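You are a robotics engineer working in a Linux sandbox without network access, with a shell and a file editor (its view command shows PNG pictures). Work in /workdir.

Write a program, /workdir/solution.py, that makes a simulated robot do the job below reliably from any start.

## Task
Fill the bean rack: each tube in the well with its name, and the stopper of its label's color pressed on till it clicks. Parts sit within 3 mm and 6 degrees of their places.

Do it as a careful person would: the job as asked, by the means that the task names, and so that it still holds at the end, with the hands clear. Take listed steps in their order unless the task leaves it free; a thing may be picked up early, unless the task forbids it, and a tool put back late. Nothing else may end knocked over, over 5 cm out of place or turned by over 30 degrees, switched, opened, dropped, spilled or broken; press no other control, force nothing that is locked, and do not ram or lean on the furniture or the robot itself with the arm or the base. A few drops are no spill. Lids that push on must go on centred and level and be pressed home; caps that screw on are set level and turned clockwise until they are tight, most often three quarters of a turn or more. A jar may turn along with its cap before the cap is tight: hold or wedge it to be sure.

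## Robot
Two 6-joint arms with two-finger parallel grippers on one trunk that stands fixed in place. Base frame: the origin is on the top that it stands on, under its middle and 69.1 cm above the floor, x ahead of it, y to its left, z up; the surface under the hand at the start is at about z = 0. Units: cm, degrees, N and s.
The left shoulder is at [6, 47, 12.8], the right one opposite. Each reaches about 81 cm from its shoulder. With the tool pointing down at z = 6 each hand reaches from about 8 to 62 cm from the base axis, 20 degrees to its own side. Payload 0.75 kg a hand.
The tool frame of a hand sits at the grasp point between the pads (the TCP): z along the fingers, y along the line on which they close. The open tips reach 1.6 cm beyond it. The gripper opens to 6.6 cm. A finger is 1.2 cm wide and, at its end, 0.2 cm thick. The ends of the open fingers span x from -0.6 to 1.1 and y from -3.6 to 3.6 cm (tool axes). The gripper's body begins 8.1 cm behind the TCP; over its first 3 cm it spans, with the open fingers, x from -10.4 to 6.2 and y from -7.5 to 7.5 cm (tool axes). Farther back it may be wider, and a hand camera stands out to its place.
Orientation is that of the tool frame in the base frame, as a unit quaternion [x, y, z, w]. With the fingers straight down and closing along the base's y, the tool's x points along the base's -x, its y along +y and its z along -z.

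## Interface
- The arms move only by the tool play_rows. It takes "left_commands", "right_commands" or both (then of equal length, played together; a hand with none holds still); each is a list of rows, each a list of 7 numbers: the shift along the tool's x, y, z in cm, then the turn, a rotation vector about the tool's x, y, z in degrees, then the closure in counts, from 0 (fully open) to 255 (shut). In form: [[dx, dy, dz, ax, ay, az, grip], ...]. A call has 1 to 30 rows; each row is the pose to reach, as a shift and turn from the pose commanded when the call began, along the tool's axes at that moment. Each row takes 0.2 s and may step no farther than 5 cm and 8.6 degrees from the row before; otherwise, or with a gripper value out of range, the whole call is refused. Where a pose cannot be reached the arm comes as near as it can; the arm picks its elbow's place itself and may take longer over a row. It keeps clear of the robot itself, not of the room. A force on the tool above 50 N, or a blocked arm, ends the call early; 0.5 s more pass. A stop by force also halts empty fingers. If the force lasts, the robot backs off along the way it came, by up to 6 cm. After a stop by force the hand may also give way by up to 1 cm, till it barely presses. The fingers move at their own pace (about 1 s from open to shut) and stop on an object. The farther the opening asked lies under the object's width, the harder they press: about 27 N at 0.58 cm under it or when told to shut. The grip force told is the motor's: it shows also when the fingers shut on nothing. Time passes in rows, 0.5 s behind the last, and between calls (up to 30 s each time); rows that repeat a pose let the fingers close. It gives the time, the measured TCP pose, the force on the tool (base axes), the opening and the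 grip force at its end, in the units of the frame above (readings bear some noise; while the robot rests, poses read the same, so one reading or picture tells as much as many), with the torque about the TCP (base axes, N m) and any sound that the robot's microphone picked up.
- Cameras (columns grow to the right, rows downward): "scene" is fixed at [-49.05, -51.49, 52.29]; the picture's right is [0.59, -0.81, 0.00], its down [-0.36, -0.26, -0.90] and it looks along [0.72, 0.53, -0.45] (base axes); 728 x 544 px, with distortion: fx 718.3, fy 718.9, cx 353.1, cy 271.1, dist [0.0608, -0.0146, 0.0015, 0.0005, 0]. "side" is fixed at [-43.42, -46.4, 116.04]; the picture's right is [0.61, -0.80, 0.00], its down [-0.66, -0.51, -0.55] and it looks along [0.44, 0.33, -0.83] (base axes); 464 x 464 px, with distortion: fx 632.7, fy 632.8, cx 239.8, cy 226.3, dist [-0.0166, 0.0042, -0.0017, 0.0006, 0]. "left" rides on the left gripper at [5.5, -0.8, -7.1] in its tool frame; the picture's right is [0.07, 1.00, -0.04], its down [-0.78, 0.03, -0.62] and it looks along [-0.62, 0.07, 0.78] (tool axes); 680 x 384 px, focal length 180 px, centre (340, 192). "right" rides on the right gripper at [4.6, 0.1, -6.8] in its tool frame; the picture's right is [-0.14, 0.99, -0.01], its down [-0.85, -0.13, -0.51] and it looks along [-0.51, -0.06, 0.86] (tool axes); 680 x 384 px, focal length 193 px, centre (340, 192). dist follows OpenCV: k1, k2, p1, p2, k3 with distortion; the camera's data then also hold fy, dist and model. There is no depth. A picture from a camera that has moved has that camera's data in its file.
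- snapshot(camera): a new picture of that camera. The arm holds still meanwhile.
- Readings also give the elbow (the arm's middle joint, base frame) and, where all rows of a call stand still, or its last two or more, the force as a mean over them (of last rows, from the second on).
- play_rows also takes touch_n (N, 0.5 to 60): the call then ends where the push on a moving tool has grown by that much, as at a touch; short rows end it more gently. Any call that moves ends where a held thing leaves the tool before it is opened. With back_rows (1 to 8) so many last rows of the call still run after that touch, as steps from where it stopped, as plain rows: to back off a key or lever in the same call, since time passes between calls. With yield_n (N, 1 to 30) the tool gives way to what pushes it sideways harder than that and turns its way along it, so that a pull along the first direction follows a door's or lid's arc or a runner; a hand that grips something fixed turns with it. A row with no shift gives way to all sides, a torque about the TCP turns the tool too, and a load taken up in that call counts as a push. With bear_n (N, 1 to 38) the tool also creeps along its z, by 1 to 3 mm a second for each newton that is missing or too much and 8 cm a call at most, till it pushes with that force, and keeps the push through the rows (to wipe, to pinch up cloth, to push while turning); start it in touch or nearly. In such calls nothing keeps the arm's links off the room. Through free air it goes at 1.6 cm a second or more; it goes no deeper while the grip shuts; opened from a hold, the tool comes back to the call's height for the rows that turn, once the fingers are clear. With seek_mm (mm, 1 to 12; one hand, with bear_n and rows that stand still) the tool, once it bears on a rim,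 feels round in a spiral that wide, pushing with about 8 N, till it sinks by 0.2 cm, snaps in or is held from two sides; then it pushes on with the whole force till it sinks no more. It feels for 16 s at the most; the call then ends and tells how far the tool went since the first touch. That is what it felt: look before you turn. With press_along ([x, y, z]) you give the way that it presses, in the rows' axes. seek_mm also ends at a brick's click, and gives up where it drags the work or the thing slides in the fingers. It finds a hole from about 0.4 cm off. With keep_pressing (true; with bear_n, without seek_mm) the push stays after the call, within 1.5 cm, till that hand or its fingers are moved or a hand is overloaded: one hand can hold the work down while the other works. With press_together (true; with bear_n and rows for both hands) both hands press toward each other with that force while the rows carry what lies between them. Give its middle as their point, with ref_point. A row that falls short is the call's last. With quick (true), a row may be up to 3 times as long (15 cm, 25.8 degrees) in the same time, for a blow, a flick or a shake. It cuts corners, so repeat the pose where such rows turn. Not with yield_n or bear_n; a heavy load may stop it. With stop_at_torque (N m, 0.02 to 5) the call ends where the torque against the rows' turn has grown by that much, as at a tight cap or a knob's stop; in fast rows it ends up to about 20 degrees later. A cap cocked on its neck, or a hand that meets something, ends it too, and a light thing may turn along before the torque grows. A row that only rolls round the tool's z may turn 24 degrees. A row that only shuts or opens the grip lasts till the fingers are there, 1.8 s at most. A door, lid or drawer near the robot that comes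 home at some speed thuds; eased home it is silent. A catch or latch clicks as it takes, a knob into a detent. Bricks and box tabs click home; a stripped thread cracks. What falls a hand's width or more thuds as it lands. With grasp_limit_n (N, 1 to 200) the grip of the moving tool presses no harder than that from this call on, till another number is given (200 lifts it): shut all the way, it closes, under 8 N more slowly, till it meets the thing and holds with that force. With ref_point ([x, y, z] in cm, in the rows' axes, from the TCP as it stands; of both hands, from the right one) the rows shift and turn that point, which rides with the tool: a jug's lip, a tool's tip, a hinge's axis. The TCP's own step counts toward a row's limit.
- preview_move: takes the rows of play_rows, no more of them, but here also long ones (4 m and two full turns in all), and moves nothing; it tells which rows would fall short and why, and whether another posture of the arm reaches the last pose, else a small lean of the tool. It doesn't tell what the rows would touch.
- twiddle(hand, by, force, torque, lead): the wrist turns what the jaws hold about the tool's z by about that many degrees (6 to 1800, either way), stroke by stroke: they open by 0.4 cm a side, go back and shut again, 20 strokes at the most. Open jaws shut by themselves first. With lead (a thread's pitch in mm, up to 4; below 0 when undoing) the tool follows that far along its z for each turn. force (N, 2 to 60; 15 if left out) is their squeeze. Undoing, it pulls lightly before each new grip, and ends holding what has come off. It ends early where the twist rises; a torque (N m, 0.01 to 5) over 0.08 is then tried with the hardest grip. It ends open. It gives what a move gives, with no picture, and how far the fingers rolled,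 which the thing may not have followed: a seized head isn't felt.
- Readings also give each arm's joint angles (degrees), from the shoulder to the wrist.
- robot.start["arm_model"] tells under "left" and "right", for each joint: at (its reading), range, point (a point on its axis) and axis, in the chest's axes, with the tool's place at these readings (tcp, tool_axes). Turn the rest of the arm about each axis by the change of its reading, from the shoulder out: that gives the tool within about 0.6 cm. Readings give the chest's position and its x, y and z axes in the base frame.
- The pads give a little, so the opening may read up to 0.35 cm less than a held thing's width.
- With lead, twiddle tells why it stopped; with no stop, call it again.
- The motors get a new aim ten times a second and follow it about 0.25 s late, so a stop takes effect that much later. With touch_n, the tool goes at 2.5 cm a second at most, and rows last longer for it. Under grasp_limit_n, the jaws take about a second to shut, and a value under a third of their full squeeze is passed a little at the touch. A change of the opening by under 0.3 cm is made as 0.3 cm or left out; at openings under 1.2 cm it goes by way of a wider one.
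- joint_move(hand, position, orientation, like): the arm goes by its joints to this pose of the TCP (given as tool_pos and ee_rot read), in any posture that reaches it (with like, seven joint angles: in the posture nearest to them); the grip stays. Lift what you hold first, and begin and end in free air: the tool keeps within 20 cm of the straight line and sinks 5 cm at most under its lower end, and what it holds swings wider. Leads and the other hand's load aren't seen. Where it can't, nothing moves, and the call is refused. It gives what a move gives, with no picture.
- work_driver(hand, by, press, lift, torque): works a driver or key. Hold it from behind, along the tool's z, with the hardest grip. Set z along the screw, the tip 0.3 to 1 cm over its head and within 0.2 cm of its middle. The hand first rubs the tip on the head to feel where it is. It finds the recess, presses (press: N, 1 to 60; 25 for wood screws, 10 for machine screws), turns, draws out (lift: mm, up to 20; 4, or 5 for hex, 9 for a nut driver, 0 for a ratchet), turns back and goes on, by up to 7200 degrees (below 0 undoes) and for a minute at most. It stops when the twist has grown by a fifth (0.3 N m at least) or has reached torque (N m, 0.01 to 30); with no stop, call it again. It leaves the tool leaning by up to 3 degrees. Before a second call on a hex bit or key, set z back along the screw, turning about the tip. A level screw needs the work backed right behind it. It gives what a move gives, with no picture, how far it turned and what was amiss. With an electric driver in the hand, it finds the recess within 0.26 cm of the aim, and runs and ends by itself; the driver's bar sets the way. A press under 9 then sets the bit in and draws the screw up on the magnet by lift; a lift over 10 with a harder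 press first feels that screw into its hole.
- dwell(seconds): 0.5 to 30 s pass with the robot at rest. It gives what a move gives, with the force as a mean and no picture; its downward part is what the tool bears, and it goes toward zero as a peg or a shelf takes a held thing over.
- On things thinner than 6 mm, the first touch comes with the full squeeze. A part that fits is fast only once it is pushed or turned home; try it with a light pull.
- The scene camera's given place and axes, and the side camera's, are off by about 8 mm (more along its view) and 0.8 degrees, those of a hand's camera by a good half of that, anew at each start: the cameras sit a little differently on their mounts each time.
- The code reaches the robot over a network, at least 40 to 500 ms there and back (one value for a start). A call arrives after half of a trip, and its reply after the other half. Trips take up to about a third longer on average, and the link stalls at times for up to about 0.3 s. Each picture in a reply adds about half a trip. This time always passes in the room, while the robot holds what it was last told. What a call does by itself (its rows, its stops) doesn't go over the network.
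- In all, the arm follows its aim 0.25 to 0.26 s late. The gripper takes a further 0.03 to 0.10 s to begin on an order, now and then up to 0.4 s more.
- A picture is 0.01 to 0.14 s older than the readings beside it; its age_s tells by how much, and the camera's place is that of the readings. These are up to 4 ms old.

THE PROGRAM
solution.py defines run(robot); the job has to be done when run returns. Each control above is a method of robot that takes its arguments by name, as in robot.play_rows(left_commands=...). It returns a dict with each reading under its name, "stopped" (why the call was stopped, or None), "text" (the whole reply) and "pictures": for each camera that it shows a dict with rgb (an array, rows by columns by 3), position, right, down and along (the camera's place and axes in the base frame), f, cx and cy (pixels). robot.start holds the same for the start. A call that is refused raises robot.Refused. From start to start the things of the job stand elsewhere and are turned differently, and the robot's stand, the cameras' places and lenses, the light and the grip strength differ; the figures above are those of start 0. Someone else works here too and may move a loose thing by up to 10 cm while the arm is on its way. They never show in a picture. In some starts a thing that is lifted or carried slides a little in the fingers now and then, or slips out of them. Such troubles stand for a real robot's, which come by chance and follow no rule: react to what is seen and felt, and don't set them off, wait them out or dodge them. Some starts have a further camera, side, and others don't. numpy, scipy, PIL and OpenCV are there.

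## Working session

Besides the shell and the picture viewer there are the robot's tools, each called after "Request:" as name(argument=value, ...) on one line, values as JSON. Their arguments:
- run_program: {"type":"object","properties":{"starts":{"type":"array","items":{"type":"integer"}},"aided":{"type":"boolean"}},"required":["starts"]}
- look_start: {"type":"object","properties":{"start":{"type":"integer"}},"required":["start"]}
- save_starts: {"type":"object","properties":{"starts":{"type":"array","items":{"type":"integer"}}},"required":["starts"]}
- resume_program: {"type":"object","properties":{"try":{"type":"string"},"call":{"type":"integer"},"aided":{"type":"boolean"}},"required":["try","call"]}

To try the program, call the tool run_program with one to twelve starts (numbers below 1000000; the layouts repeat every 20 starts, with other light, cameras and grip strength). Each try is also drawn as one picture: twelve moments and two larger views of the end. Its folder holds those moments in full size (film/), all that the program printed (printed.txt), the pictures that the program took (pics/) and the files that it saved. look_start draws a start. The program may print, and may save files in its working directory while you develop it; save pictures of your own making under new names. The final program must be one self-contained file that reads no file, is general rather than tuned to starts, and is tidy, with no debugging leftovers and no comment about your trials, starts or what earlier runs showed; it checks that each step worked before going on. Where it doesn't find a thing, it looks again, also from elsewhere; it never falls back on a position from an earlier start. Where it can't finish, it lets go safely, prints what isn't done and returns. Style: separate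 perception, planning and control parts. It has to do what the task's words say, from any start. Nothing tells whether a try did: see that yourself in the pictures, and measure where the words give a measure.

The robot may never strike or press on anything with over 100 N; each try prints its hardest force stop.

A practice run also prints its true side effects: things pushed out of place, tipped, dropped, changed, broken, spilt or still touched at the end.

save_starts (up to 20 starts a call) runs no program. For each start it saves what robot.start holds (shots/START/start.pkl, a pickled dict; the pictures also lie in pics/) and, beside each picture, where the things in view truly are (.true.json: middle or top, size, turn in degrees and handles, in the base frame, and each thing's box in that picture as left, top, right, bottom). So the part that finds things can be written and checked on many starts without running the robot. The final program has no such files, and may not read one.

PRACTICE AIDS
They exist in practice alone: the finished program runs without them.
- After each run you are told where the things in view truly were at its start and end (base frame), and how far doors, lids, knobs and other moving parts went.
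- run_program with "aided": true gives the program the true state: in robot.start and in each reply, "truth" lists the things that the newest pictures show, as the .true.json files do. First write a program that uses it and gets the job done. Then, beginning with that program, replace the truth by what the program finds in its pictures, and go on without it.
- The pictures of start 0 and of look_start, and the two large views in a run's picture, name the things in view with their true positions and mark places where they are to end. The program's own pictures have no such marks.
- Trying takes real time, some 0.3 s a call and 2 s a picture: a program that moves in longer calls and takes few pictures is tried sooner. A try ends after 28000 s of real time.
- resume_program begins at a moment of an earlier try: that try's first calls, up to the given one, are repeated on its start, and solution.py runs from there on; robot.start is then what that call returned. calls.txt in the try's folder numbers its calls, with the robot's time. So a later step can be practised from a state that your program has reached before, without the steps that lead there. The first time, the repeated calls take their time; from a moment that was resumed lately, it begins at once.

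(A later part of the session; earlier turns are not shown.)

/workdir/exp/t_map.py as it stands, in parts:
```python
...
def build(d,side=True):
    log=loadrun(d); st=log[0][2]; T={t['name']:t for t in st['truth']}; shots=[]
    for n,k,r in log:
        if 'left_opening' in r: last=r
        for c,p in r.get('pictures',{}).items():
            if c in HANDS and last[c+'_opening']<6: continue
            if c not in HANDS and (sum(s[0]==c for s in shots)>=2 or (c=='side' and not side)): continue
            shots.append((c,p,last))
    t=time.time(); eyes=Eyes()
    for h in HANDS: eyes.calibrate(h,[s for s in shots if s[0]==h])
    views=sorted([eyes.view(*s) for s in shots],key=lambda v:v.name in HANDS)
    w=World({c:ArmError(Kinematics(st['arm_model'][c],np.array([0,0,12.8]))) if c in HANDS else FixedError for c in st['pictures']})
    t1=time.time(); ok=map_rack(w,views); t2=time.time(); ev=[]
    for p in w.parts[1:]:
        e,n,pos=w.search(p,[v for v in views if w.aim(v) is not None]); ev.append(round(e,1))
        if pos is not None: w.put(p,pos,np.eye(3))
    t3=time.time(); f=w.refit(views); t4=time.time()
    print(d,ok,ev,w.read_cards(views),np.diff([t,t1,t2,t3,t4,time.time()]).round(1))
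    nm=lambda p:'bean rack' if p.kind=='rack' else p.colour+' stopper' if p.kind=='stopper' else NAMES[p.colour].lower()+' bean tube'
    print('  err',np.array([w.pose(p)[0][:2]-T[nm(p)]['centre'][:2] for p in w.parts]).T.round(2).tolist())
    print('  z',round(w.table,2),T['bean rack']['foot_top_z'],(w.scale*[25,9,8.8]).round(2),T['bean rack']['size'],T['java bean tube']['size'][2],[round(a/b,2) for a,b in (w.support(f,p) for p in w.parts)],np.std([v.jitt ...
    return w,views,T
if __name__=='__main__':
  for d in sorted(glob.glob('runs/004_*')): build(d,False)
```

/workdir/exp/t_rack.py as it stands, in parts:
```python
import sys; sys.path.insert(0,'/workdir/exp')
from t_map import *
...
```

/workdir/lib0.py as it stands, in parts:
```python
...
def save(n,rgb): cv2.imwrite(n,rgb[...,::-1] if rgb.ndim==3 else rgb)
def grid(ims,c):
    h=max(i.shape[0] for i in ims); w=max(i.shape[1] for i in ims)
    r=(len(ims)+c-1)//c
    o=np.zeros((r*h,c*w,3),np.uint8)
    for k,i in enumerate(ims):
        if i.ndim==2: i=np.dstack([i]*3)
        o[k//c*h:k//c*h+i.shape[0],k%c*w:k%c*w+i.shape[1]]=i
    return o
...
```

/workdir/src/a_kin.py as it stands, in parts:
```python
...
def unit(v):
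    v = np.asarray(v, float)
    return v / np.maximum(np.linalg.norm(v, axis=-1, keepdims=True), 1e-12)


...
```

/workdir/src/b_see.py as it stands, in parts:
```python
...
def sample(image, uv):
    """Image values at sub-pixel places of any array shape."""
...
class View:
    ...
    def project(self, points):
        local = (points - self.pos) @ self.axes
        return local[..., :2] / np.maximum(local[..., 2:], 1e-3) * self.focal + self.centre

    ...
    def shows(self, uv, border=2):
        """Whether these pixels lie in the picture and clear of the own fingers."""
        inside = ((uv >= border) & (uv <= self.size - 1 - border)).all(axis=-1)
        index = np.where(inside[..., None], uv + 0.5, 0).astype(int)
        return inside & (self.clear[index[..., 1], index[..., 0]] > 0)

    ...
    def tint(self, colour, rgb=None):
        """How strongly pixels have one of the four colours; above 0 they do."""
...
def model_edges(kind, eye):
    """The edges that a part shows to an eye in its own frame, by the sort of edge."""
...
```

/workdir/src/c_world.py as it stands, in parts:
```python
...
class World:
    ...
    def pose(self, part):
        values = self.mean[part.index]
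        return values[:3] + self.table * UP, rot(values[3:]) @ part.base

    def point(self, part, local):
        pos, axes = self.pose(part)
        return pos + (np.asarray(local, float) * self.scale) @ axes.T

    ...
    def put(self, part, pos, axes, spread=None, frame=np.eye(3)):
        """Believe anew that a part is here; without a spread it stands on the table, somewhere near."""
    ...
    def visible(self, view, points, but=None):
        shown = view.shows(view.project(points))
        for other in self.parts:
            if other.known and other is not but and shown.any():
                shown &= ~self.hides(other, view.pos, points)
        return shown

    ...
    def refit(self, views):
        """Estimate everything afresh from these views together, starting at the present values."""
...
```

```bash
cd /workdir && export OPENBLAS_NUM_THREADS=1; cat > tmp/d.py <<'E'
import sys; sys.path.insert(0,'/workdir/exp')
from t_map import *
ims=[]
for d,cols in (('runs/004_start9',('blue','red','green')),('runs/004_start0',('blue',)),('runs/004_start1',('yellow',))):
  w,views,T=build(d)
  off=w.pose(w.rack)[0][:2]-T['bean rack']['centre'][:2]
  for c in COLOURS: w.put(w.tubes[c],np.r_[T[NAMES[c].lower()+' bean tube']['centre'][:2]+off,w.table],np.eye(3))
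  f=w.refit(views)
  for c in cols:
    p=w.tubes[c]; P=w.point(p,[0,0,5.5]); vs=[v for v in views if v.shows(v.project(P),30)]
    vs=sorted(vs,key=lambda v:unit(v.pos-P)[2]); vs=[vs[int(i)] for i in np.linspace(0,len(vs)-1,6)]
    for v in vs:
        u=v.project(P).astype(int)-28; a=cv2.resize(v.sharp[u[1]:u[1]+56,u[0]:u[0]+56],None,fx=4,fy=4,interpolation=cv2.INTER_CUBIC)
        m=cv2.resize((v.tint(c)>0).astype(np.uint8)[u[1]:u[1]+56,u[0]:u[0]+56],None,fx=4,fy=4,interpolation=cv2.INTER_NEAREST)
        cv2.drawContours(a,cv2.findContours(m,cv2.RETR_LIST,1)[0],-1,(255,255,255),1)
        for sort,(L,D) in model_edges('tube',(v.pos-w.pose(p)[0])/w.scale).items():
            for x in v.project(w.point(p,L)): cv2.circle(a,tuple(((x-u+.5)*4).astype(int)),1,(255,0,255),-1)
        ims.append(a)
save('tmp/g0.png',grid(ims,6))
E
python3 tmp/d.py >/dev/null
```

```text
(no output)
```

View /workdir/tmp/g0.png

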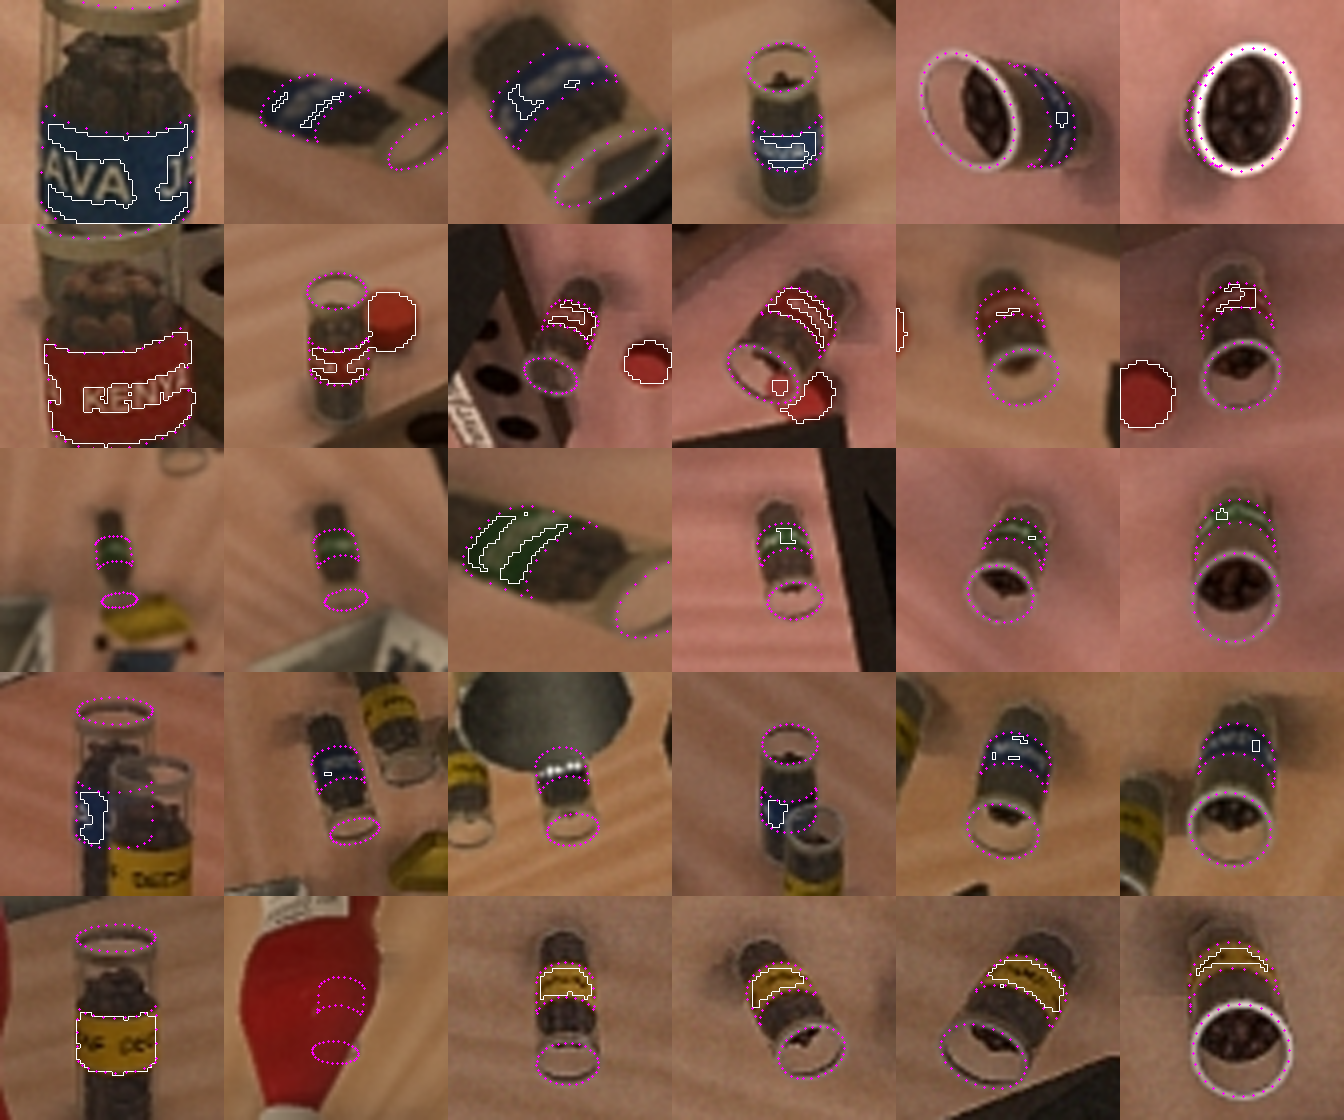

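```bash
cd /workdir && export OPENBLAS_NUM_THREADS=1; cat > tmp/d.py <<'E'
import sys; sys.path.insert(0,'/workdir/exp')
from t_map import *
import io,contextlib
st={}
for d in sorted(glob.glob('runs/004_*')):
  with contextlib.redirect_stdout(io.StringIO()): w,views,T=build(d)
  off=w.pose(w.rack)[0][:2]-T['bean rack']['centre'][:2]
  for c in COLOURS: w.put(w.tubes[c],np.r_[T[NAMES[c].lower()+' bean tube']['centre'][:2]+off,w.table],np.eye(3))
  f=w.refit(views)
  for c in COLOURS:
    p=w.tubes[c]
    for v in views:
        e=v.pos-w.point(p,[0,0,4.6]); a=math.atan2(e[1],e[0])
        if unit(e)[2]>.93: continue
        B=w.point(p,np.vstack([arc(1.69,z,a-1,a+1,3)[0] for z in (3.9,5.45)])); D=w.point(p,np.vstack([arc(1.69,z,a-.8,a+.8,2)[0] for z in (2.2,6.9)]))
        if not (w.visible(v,B,p).all() and w.visible(v,D,p).all()): continue
        b,dd=[np.log(sample(v.rgb,v.project(X)).mean(0)+6) for X in (B,D)]; t=np.log(v.table+6)
        st.setdefault(c,[]).append(np.r_[-np.diff(b-dd),(b-dd).mean(),-np.diff(b)]); st.setdefault('beans',[]).append(np.r_[-np.diff(dd),(dd-t).mean(),-np.diff(dd-t)])
for k,v in st.items(): print(k,len(v),np.percentile(v,[5,15,50,85,95],axis=0).T.round(2).tolist())
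E
python3 tmp/d.py
```

```text
blue 126 [[-0.53, -0.46, -0.29, -0.19, -0.15], [-0.65, -0.58, -0.49, -0.37, -0.32], [-0.14, -0.09, 0.01, 0.11, 0.16], [-0.35, -0.25, -0.12, 0.01, 0.09], [-0.49, -0.43, -0.26, -0.13, -0.06]]
beans 562 [[0.13, 0.16, 0.23, 0.3, 0.35], [0.1, 0.14, 0.24, 0.31, 0.35], [-1.02, -0.96, -0.84, -0.71, -0.62], [-0.17, -0.14, -0.05, 0.08, 0.13], [-0.32, -0.24, -0.08, 0.04, 0.08]]
yellow 144 [[-0.0, 0.03, 0.06, 0.1, 0.13], [0.47, 0.63, 0.83, 1.29, 1.62], [0.15, 0.22, 0.35, 0.44, 0.47], [0.19, 0.22, 0.3, 0.35, 0.38], [0.72, 0.86, 1.13, 1.48, 1.79]]
red 139 [[0.41, 0.54, 0.69, 0.91, 1.0], [-0.11, -0.05, 0.06, 0.3, 0.43], [-0.31, -0.24, -0.14, -0.06, -0.01], [0.68, 0.8, 0.98, 1.19, 1.27], [0.08, 0.16, 0.32, 0.56, 0.71]]
green 153 [[-0.76, -0.66, -0.47, -0.35, -0.29], [0.18, 0.23, 0.35, 0.53, 0.61], [-0.26, -0.2, -0.11, 0.01, 0.07], [-0.53, -0.42, -0.24, -0.12, -0.01], [0.43, 0.47, 0.56, 0.74, 0.81]]
```

```bash
cd /workdir && ls && ls src exp runs && wc -l src/* exp/* && cat src/a_kin.py
```

```text
exp
lib0.py
pics
runs
shots
solution.py
src
start0
tmp
exp:
col.py
e1.py
finger.py
kinerr.py
pnp.py
rec.py
servo.py
shape.py
simple.py
t_map.py
t_rack.py

runs:
002_start0
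004_start0
004_start1
004_start13
004_start2
004_start25
004_start4
004_start6
004_start9

src:
a_kin.py
b_see.py
c_world.py
  108 src/a_kin.py
  340 src/b_see.py
  416 src/c_world.py
   24 exp/col.py
   19 exp/e1.py
   70 exp/finger.py
   44 exp/kinerr.py
   72 exp/pnp.py
   16 exp/rec.py
   34 exp/servo.py
   34 exp/shape.py
   28 exp/simple.py
   27 exp/t_map.py
    9 exp/t_rack.py
 1241 total
import collections
import functools
import itertools
import math

import cv2
import numpy as np
from scipy import linalg, ndimage, optimize
from scipy.spatial.transform import Rotation

HANDS = ("left", "right")
UP = np.array([0.0, 0.0, 1.0])


# =============================================================================
# Geometry
# =============================================================================

def unit(v):
    v = np.asarray(v, float)
    return v / np.maximum(np.linalg.norm(v, axis=-1, keepdims=True), 1e-12)


def norm(v):
    return float(np.linalg.norm(v))


def rot(vec):
    """Rotation matrix of a rotation vector (radians)."""
    return cv2.Rodrigues(np.asarray(vec, float).reshape(3, 1))[0]


def rotvec(matrix):
    return Rotation.from_matrix(matrix).as_rotvec()


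def wrap(angle):
    return (angle + math.pi) % (2 * math.pi) - math.pi


def tool_axes(heading, lean):
    """Tool axes with a level closing line; the fingers lean from straight down toward the heading."""
    c, s, cl, sl = math.cos(heading), math.sin(heading), math.cos(lean), math.sin(lean)
    return np.array([[-cl * c, -s, sl * c], [-cl * s, c, sl * s], [-sl, 0.0, -cl]])


class Kinematics:
    """One arm: waist, shoulder, elbow and a spherical wrist. Angles are in radians."""

    MOVING = [0, 1, 3, 4, 5, 6]

    def __init__(self, model, chest):
        self.at = np.radians(model["at"])[self.MOVING]
        self.limits = np.radians(model["range"])[self.MOVING]
        self.points = np.array(model["point"])[self.MOVING] + chest
        self.axes = unit(np.array(model["axis"])[self.MOVING])
        self.tcp = np.array(model["tcp"]) + chest
        self.tool = Rotation.from_matrix(np.array(model["tool_axes"]).T).as_matrix()
        self.tcp, self.tool, self.points, self.axes = self.chain(np.zeros(6))
        self.at = np.zeros(6)
        self.axes, self.tool = np.round(self.axes), np.round(self.tool)
        self.shoulder = self.points[1]
        upper = self.points[2] - self.shoulder
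        self.upper, self.upper_bend = norm(upper), math.atan2(upper[0], upper[2])
        self.fore = norm(self.points[4] - self.points[2])
        self.hand = norm(self.tcp - self.points[4])
        self.points[2:, :2] = self.tcp[:2] = self.points[2, 0], self.shoulder[1]
        self.signs = self.axes.sum(axis=1)

    def chain(self, q):
        """TCP, tool axes, and a point and the axis of each joint."""
        turn, shift = np.eye(3), np.zeros(3)
        points, axes = np.empty((6, 3)), np.empty((6, 3))
        for i in range(6):
            points[i], axes[i] = turn @ self.points[i] + shift, turn @ self.axes[i]
            step = rot(axes[i] * (q[i] - self.at[i]))
            turn, shift = step @ turn, step @ (shift - points[i]) + points[i]
        return turn @ self.tcp + shift, turn @ self.tool, points, axes

    def forward(self, q):
        return self.chain(q)[:2]

    def jacobian(self, q):
        """Shift (cm) and turn of the tool for each joint's turn, in base axes."""
        tcp, _, points, axes = self.chain(q)
        return np.vstack([np.cross(axes, tcp - points).T, axes.T])

    def inverse(self, pos, axes):
        """Elbow-up joint angles for a tool pose, or None where it is out of reach."""
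        dx, dy, dz = pos - self.hand * axes[:, 2] - self.shoulder
        out = math.hypot(dx, dy)
        cosine = (out * out + dz * dz - self.upper ** 2 - self.fore ** 2) / (2 * self.upper * self.fore)
        if abs(cosine) >= 1:
            return None
        bend, waist = math.acos(cosine), math.atan2(dy, dx)
        upper = math.atan2(out, dz) - math.atan2(self.fore * math.sin(bend), self.upper + self.fore * cosine)
        wrist = (rot([0, 0, waist]) @ rot([0, upper + bend, 0])).T @ axes @ self.tool.T
        angles = [waist, upper - self.upper_bend, bend + self.upper_bend, math.atan2(wrist[1, 2], wrist[0, 2]),
                  math.acos(min(1.0, max(-1.0, wrist[2, 2]))), math.atan2(wrist[2, 1], -wrist[2, 0])]
        return np.array(angles) * self.signs


def read_pose(reading, hand):
    return np.array(reading[hand + "_tool_pos"], float), Rotation.from_quat(reading[hand + "_ee_rot"]).as_matrix()


def read_joints(reading, hand):
    return np.radians(reading[hand + "_joint angles"])[Kinematics.MOVING]
```

```bash
cd /workdir && cat src/b_see.py
```

```text
from a_kin import *  # DEV

# =============================================================================
# The parts, in cm at their usual size; the width and the height scale are measured
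# =============================================================================

NAMES = {"blue": "JAVA", "yellow": "DECAF", "red": "KENYA", "green": "PERU"}
COLOURS = tuple(NAMES)

TUBE_RADIUS, TUBE_HEIGHT = 1.75, 8.8
BAND_RADIUS, BAND_LOW, BAND_HIGH = 1.69, 3.45, 5.9
RIM_RADIUS, RIM_WIDTH = 1.66, 0.22
CAP_RADIUS, CAP_LOW, CAP_HIGH, CAP_TOP = 1.93, 0.75, 2.28, 2.4
RACK_HALF = np.array([12.5, 4.5])
RACK_HEIGHT = 3.2
WELL_ALONG, WELL_ACROSS, WELL_RADIUS = np.array([-9.0, -3.0, 3.0, 9.0]), 1.4, 1.85
CARD_ACROSS, CARD_HALF = -2.72, np.array([2.72, 1.24])

# One finger of the shut gripper in tool axes: its hull, and three straight edges (point, direction, stretch).
FINGER_HULL = np.array([[0.8, 0, 1.6], [0.8, 0.2, 1.6], [-0.2, 0, 1.6], [2.7, 2.5, -4.7], [2.7, 0.5, -4.7],
                        [2.9, 2.7, -6.2], [2.9, 0.5, -6.2], [-3.6, 0.7, -8.0], [-3.6, 2.7, -8.0],
                        [1.5, 0.7, -8.0], [1.5, 2.7, -8.0]])
FINGER_EDGES = (([0.778, 0.0, 1.6], [-1.0, 0.0, 0.0], (0.2, 0.8)),
                ([-0.198, 0.0, 1.6], [-0.361, 0.1, -1.0], (0.3, 3.0)),
                ([0.778, 0.17, 1.6], [-0.204, -0.437, 1.0], (-2.5, -0.3)))


# =============================================================================
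# Perception: single pictures
# =============================================================================

def sample(image, uv):
    """Image values at sub-pixel places of any array shape."""
    flat = np.nan_to_num(uv.reshape(-1, 2)).astype(np.float32)
    padded = np.zeros((-(-max(len(flat), 1) // 1024) * 1024, 2), np.float32)
    padded[:len(flat)] = flat
    out = cv2.remap(image, padded.reshape(-1, 1024, 2), None, cv2.INTER_LINEAR, borderMode=cv2.BORDER_REPLICATE)
    return out.reshape((len(padded),) + image.shape[2:])[:len(flat)].reshape(uv.shape[:-1] + image.shape[2:])


def disc(radius):
    size = 2 * int(radius) + 1
    return cv2.getStructuringElement(cv2.MORPH_ELLIPSE, (size, size))


def peak(score, offsets):
    """Sub-sample place and height of the highest score in each row; 0 high where it lies at an end."""
    best = score.argmax(axis=1)
    k, rows = np.clip(best, 1, len(offsets) - 2), np.arange(len(score))
    a, b, c = score[rows, k - 1], score[rows, k], score[rows, k + 1]
    fine = np.clip(0.5 * (c - a) / np.maximum(2 * b - a - c, 1e-9), -0.5, 0.5)
    return offsets[k] + fine * (offsets[1] - offsets[0]), np.where(best == k, b, 0.0)


def centroid(polygon):
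    moments = cv2.moments(polygon)
    if moments["m00"] < 1e-3:
        return polygon.mean(axis=0)
    return np.array([moments["m10"], moments["m01"]]) / moments["m00"]


def overlap(a, b):
    """Common share of two convex polygons."""
    common = cv2.intersectConvexConvex(a.astype(np.float32), b.astype(np.float32))[0]
    areas = cv2.contourArea(a.astype(np.float32)), cv2.contourArea(b.astype(np.float32))
    common = min(common, *areas)
    return common / max(sum(areas) - common, 1e-6)


class View:
    """A picture as a pinhole camera. Its told pose is corrected by a shift and a turn about the pivot."""

    def __init__(self, name, picture):
        self.name = name
        self.focal = np.array([picture["f"], picture.get("fy", picture["f"])], float)
        self.centre = np.array([picture["cx"], picture["cy"]], float) - 0.5
        rgb = np.ascontiguousarray(picture["rgb"], np.uint8)
        self.size = np.array(rgb.shape[1::-1])
        if picture.get("dist") is not None:
            lens = np.array([[self.focal[0], 0, self.centre[0]], [0, self.focal[1], self.centre[1]], [0, 0, 1]])
            maps = cv2.initUndistortRectifyMap(lens, np.array(picture["dist"], float), None, lens,
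                                               rgb.shape[1::-1], cv2.CV_32FC1)
            rgb = cv2.remap(rgb, *maps, cv2.INTER_CUBIC, borderMode=cv2.BORDER_REPLICATE)
        self.sharp = rgb
        self.rgb = cv2.GaussianBlur(rgb.astype(np.float32), (0, 0), 0.6)
        self.told_pos = np.array(picture["position"], float)
        self.told_axes = Rotation.from_matrix(np.array([picture[k] for k in ("right", "down", "along")]).T).as_matrix()
        self.pos, self.axes, self.pivot = self.told_pos, self.told_axes, self.told_pos
        self.error, self.jitter, self.joints = np.zeros(6), np.zeros(6), None
        self._blobs = {}
        self.clear = np.ones(rgb.shape[:2], np.uint8)
        self.table = np.array([170.0, 125.0, 85.0])

    def correct(self, error):
        turn = rot(error[3:])
        self.error = error
        self.pos = self.pivot + error[:3] + turn @ (self.told_pos - self.pivot)
        self.axes = turn @ self.told_axes

    def project(self, points):
        local = (points - self.pos) @ self.axes
        return local[..., :2] / np.maximum(local[..., 2:], 1e-3) * self.focal + self.centre

    def rays(self, uv):
        flat = (uv - self.centre) / self.focal
        return unit(np.concatenate([flat, np.ones_like(flat[..., :1])], axis=-1) @ self.axes.T)

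    def on_level(self, uv, z):
        rays = self.rays(uv)
        return self.pos + rays * (z - self.pos[2]) / np.minimum(rays[..., 2:], -1e-3)

    def shows(self, uv, border=2):
        """Whether these pixels lie in the picture and clear of the own fingers."""
        inside = ((uv >= border) & (uv <= self.size - 1 - border)).all(axis=-1)
        index = np.where(inside[..., None], uv + 0.5, 0).astype(int)
        return inside & (self.clear[index[..., 1], index[..., 0]] > 0)

    def learn_table(self):
        """Take the table's colour as the most usual one over the work area."""
        grid = np.stack(np.meshgrid(np.arange(5, 60, 1.0), np.arange(-38, 38, 1.0), [0.0]), -1).reshape(-1, 3)
        uv = self.project(grid)
        colours = sample(self.rgb, uv[self.shows(uv)])
        if len(colours) > 50:
            self.table = np.median(colours[colours[:, 0] >= 0.65 * np.percentile(colours[:, 0], 85)], axis=0)

    def tint(self, colour, rgb=None):
        """How strongly pixels have one of the four colours; above 0 they do."""
        logs = np.log((self.rgb if rgb is None else rgb) + 6.0)
        warm, rich = logs[..., 0] - logs[..., 1], logs[..., 1] - logs[..., 2]
        table = np.log(self.table + 6.0)
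        table_warm, table_rich = table[0] - table[1], table[1] - table[2]
        lit = logs.max(axis=-1) - table.max()
        if colour == "red":
            tests = (warm - max(0.72, table_warm + 0.42), 0.8 * warm - rich, lit + 1.35)
        elif colour == "yellow":
            tests = (rich - max(0.85, table_rich + 0.36), 0.62 - warm, warm + 0.05, lit + 1.2)
        elif colour == "green":
            tests = (-0.17 - warm, rich - 0.12, lit + 1.8)
        else:
            tests = (-0.12 - rich, 0.02 - warm, -0.35 - warm - rich, lit + 1.8)
        return np.minimum.reduce(tests)

    def blobs(self, colour):
        """Convex outline and middle (pixels) of each patch of one colour."""
        if colour not in self._blobs:
            mask = cv2.morphologyEx((self.tint(colour) > 0).astype(np.uint8) & self.clear, cv2.MORPH_CLOSE, disc(2))
            contours = cv2.findContours(mask, cv2.RETR_EXTERNAL, cv2.CHAIN_APPROX_SIMPLE)[0]
            hulls = [cv2.convexHull(c)[:, 0].astype(np.float32) for c in contours if cv2.contourArea(c) >= 10]
            self._blobs[colour] = [(hull, centroid(hull)) for hull in hulls]
        return self._blobs[colour]


def arc(radius, height, first, last, count):
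    """Points on a level arc, with its directions."""
    angles = first + (last - first) * (np.arange(count) + 0.5) / count
    c, s = np.cos(angles), np.sin(angles)
    return np.c_[radius * c, radius * s, np.full(count, height)], np.c_[-s, c, 0 * c] * np.sign(last - first)


def line(start, end, count, trim=0.12):
    """Points on a straight edge, with its directions."""
    start, end = np.asarray(start, float), np.asarray(end, float)
    steps = np.linspace(trim, 1 - trim, count)[:, None]
    return start + steps * (end - start), np.tile(unit(end - start), (count, 1))


def drum_edges(eye, radius, low, high, lid):
    """Outline of an upright drum (with lid) or of its wall alone, counter-clockwise as the eye sees it."""
    facing, away = math.atan2(eye[1], eye[0]), math.hypot(eye[0], eye[1])
    if away <= 1.05 * radius:
        return [arc(radius, high, 0, 2 * math.pi, 28)] if lid else []
    half = math.acos(radius / away)
    ends = [radius * np.array([math.cos(a), math.sin(a), 0]) for a in (facing - half, facing + half)]
    edges = [arc(radius, low, facing - half, facing + half, 12),
             line(ends[1] + low * UP, ends[1] + high * UP, 3, 0.25),
             line(ends[0] + high * UP, ends[0] + low * UP, 3, 0.25)]
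    if lid and eye[2] > high:
        return edges + [arc(radius, high, facing + half, facing - half + 2 * math.pi, 14)]
    return edges + [arc(radius, high, facing + 0.9 * half, facing - 0.9 * half, 10)]


def rack_edges(eye):
    corners = np.array([[-1, -1], [1, -1], [1, 1], [-1, 1], [-1, -1]])
    cards, block = [], []
    for a, b in zip(corners, corners[1:]):
        long_side = a[1] == b[1]
        for along in WELL_ALONG:
            middle = np.array([along, CARD_ACROSS])
            cards.append(line([*(middle + a * CARD_HALF), RACK_HEIGHT], [*(middle + b * CARD_HALF), RACK_HEIGHT],
                              4 if long_side else 3, 0.18))
        outward = (a + b) / 2
        level = 0.0 if eye[:2] @ outward > RACK_HALF @ abs(outward) else RACK_HEIGHT
        block.append(line([*(a * RACK_HALF), level], [*(b * RACK_HALF), level], 20 if long_side else 9, 0.05))
    return {"card": cards, "block": block}


def model_edges(kind, eye):
    """The edges that a part shows to an eye in its own frame, by the sort of edge."""
    if kind == "rack":
        groups = rack_edges(eye)
    elif kind == "stopper":
        groups = {"paint": drum_edges(eye, CAP_RADIUS, CAP_LOW, CAP_HIGH, True)}
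    else:
        groups = {"paint": drum_edges(eye, BAND_RADIUS, BAND_LOW, BAND_HIGH, False),
                  "rim": [arc(RIM_RADIUS, TUBE_HEIGHT, 0, 2 * math.pi, 28)]}
    return {sort: [np.vstack(part) for part in zip(*edges)] for sort, edges in groups.items() if edges}


def edge_scores(view, sort, colour, uv, normals, offsets, width):
    """How much the picture looks like this sort of edge, at offsets along each outward normal."""
    def at(shift):
        return sample(view.rgb, uv[:, None] + (offsets + np.reshape(shift, (-1, 1)))[..., None] * normals[:, None])

    if sort == "rim":
        gap = np.maximum(width, 1.6)
        inner, middle, outer = (np.log(at(s)[..., 2] + 20.0) for s in (-gap, 0.0, gap))
        flanks = (np.log(at(-0.3 * width)[..., 2] + 20.0) + np.log(at(0.3 * width)[..., 2] + 20.0))
        return 1.5 * ((middle + flanks) / 3 - np.maximum(inner, outer))
    step = (at(0.6) - at(-0.6)) / view.table.max()
    inner, outer = at(-1.6), at(1.6)
    if sort == "paint":
        within, beyond = view.tint(colour, inner), view.tint(colour, at(2.2))
        gate = np.clip(1 + 6 * within, 0, 1) * np.clip(1 - 8 * beyond, 0, 1) * np.clip(8 * (within - beyond), 0, 1)
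        return 1.5 * np.linalg.norm(step, axis=-1) * gate
    contrast = np.log((outer.mean(axis=-1) + 8) / (inner.mean(axis=-1) + 8))
    sign = -1.0 if sort == "card" else 1.0
    return np.maximum(sign * step.mean(axis=-1), 0) * np.clip(6 * (sign * contrast - 0.2), 0, 1) * 1.5


def fit_mount(views, opening):
    """Where a hand's camera truly sits: the shift that lays the finger edges on their image.

    The views are given in tool axes. Fingers stay dark in all of them while the room changes.
    """
    view = views[0]
    image = np.mean([v.rgb.max(axis=2) for v in views], axis=0)
    points, directions = [], []
    for side in (-1, 1):
        for start, direction, stretch in FINGER_EDGES:
            steps = np.linspace(*stretch, 8)[:, None]
            points.append((np.add(start, [0, opening / 2, 0]) + steps * direction) * [1, side, 1])
            directions.append(np.tile(np.multiply(direction, [side, 1, side]), (8, 1)))
    points, directions = np.vstack(points), np.vstack(directions)

    def outline(shift):
        uv = view.project(points - shift)
        along = unit(view.project(points + 0.01 * directions - shift) - uv)
        return uv, along[..., ::-1] * [-1, 1]

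    steps = np.arange(-1.8, 1.81, 0.1)
    shifts = np.stack(np.meshgrid(steps[7:-7], steps[7:-7], steps), -1).reshape(-1, 1, 3) @ view.axes.T
    uv, normals = outline(shifts)
    soft = np.log(cv2.GaussianBlur(image, (0, 0), 1.5) + 15)
    shift = shifts[(sample(soft, uv + 2 * normals) - sample(soft, uv - 2 * normals)).mean(axis=1).argmax(), 0]
    for reach in (5, 3):
        uv, normals = outline(shift)
        offsets = np.arange(-reach, reach + 0.1, 0.5)
        spots = uv[:, None] + offsets[:, None] * normals[:, None]
        found, height = peak(sample(image, spots + normals[:, None]) - sample(image, spots - normals[:, None]), offsets)
        seen = uv + found[:, None] * normals
        shift = optimize.least_squares(lambda s: np.r_[((outline(s)[0] - seen) * normals).sum(1) * (height > 8), s / 3],
                                       shift, loss="cauchy", f_scale=0.7).x
    return shift


def finger_mask(view, opening):
    """Pixels that the fingers leave clear, for a view in tool axes."""
    mask = np.ones(view.size[::-1], np.uint8)
    pairs = np.array(list(itertools.combinations(FINGER_HULL + [0, opening / 2, 0], 2)))
    steps = np.linspace(0, 1, 12)[:, None, None]
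    cloud = (pairs[:, 0] * steps + pairs[:, 1] * (1 - steps)).reshape(-1, 3)
    for side in (-1, 1):
        points = cloud * [1, side, 1]
        points = points[(points - view.pos) @ view.axes[:, 2] > 0.3]
        cv2.fillConvexPoly(mask, cv2.convexHull(view.project(points).astype(np.int32)), 0)
    return cv2.erode(mask, disc(3))


def level_grid(xs, ys, z):
    return np.stack(np.meshgrid(xs, ys, [z], indexing="ij"), -1)[:, :, 0]


def rack_template(yaw, scale, cell):
    """Paleness of the rack's top with a strip of table around it, where that holds, and where the cards are."""
    steps = np.arange(-round(15.6 / cell) * 3 - 1, round(15.6 / cell) * 3 + 2) * cell / 3
    local = (level_grid(steps, steps, 0) @ rot([0, 0, yaw]))[..., :2] / scale
    along, across = abs(abs(abs(local[..., 0]) - 6) - 3), local[..., 1]
    beyond = (abs(local) - RACK_HALF).max(axis=-1)
    cards = (along < CARD_HALF[0]) & (abs(across - CARD_ACROSS) < CARD_HALF[1])
    image = np.where(beyond < 0, -0.7, 0.0)
    image[np.hypot(along, across - WELL_ACROSS) < WELL_RADIUS] = -0.8
    image[cards] = 0.5
    return [cv2.resize(a.astype(np.float32), None, fx=1 / 3, fy=1 / 3, interpolation=cv2.INTER_AREA)
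            for a in (image, beyond < 1.2, cards)]


def spot_rack(view, level, middle, reach, yaws, scales, cell=0.5):
    """Best match of the rack in a bird's-eye copy of the picture: (score, x, y, yaw, scale)."""
    margin = round(15.6 / cell)
    xs, ys = (m + np.arange(-round(r / cell) - margin, round(r / cell) + margin + 1) * cell
              for m, r in zip(middle, reach))
    fine = [np.linspace(a[0] - cell / 3, a[-1] + cell / 3, 3 * len(a)) for a in (xs, ys)]
    uv = view.project(level_grid(*fine, level))
    pale = np.log((sample(view.rgb, uv) + 8) / (view.table + 8)) @ [0.1, 0.3, 0.6]
    pale = cv2.morphologyEx(np.clip(pale, -0.8, 0.6), cv2.MORPH_CLOSE, disc(1))
    image, shown = (cv2.resize(a.astype(np.float32), (len(ys), len(xs)), interpolation=cv2.INTER_AREA)
                    for a in (pale, view.shows(uv)))
    shown = (shown > 0.99).astype(np.float32)
    best = (-1.0, middle[0], middle[1], yaws[0], 1.0)
    for yaw, scale in itertools.product(yaws, scales):
        model, mask, cards = rack_template(yaw, scale, cell)
        n, si, sii, sm, smm, sim = (cv2.matchTemplate(shown * image ** i, mask * model ** m, cv2.TM_CCORR)
                                    for i, m in ((0, 0), (1, 0), (2, 0), (0, 1), (0, 2), (1, 1)))
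        n = np.maximum(n, 1)
        score = (sim - si * sm / n) / np.sqrt(np.maximum((sii - si * si / n) * (smm - sm * sm / n), 1.0))
        card_area, card_sum = (cv2.matchTemplate(a, cards, cv2.TM_CCORR) for a in (shown, shown * image))
        score *= np.interp(n / mask.sum(), [0.2, 0.4, 0.9], [0, 0.8, 1])
        score *= np.interp(card_sum / np.maximum(card_area, 0.3 * cards.sum()), [-0.05, 0.12], [0.4, 1])
        i, j = np.unravel_index(score.argmax(), score.shape)
        best = max(best, (float(score[i, j]), xs[i + margin], ys[j + margin], yaw, scale))
    return best


@functools.lru_cache(maxsize=None)
def word_image(word, size):
    """A word in plain capitals that fills an image of this size."""
    page = np.zeros((160, 700), np.uint8)
    cv2.putText(page, word, (20, 120), cv2.FONT_HERSHEY_SIMPLEX, 4, 255, 14, cv2.LINE_AA)
    x, y, w, h = cv2.boundingRect(page)
    return cv2.resize(page[y:y + h, x:x + w].astype(np.float32) / 255, size, interpolation=cv2.INTER_AREA)


def word_scores(ink, widths, heights):
    """How well each name matches somewhere in an upright image of ink, by colour order."""
    scores = np.full(len(COLOURS), -1.0)
    for (i, word), width, height in itertools.product(enumerate(NAMES.values()), widths, heights):
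        model = cv2.GaussianBlur(np.pad(word_image(word, (width, height)), 3), (0, 0), 1.2)
        model -= 0.7 * cv2.GaussianBlur(model, (0, 0), 5)
        scores[i] = max(scores[i], cv2.matchTemplate(ink, model, cv2.TM_CCOEFF_NORMED).max())
    return scores
```

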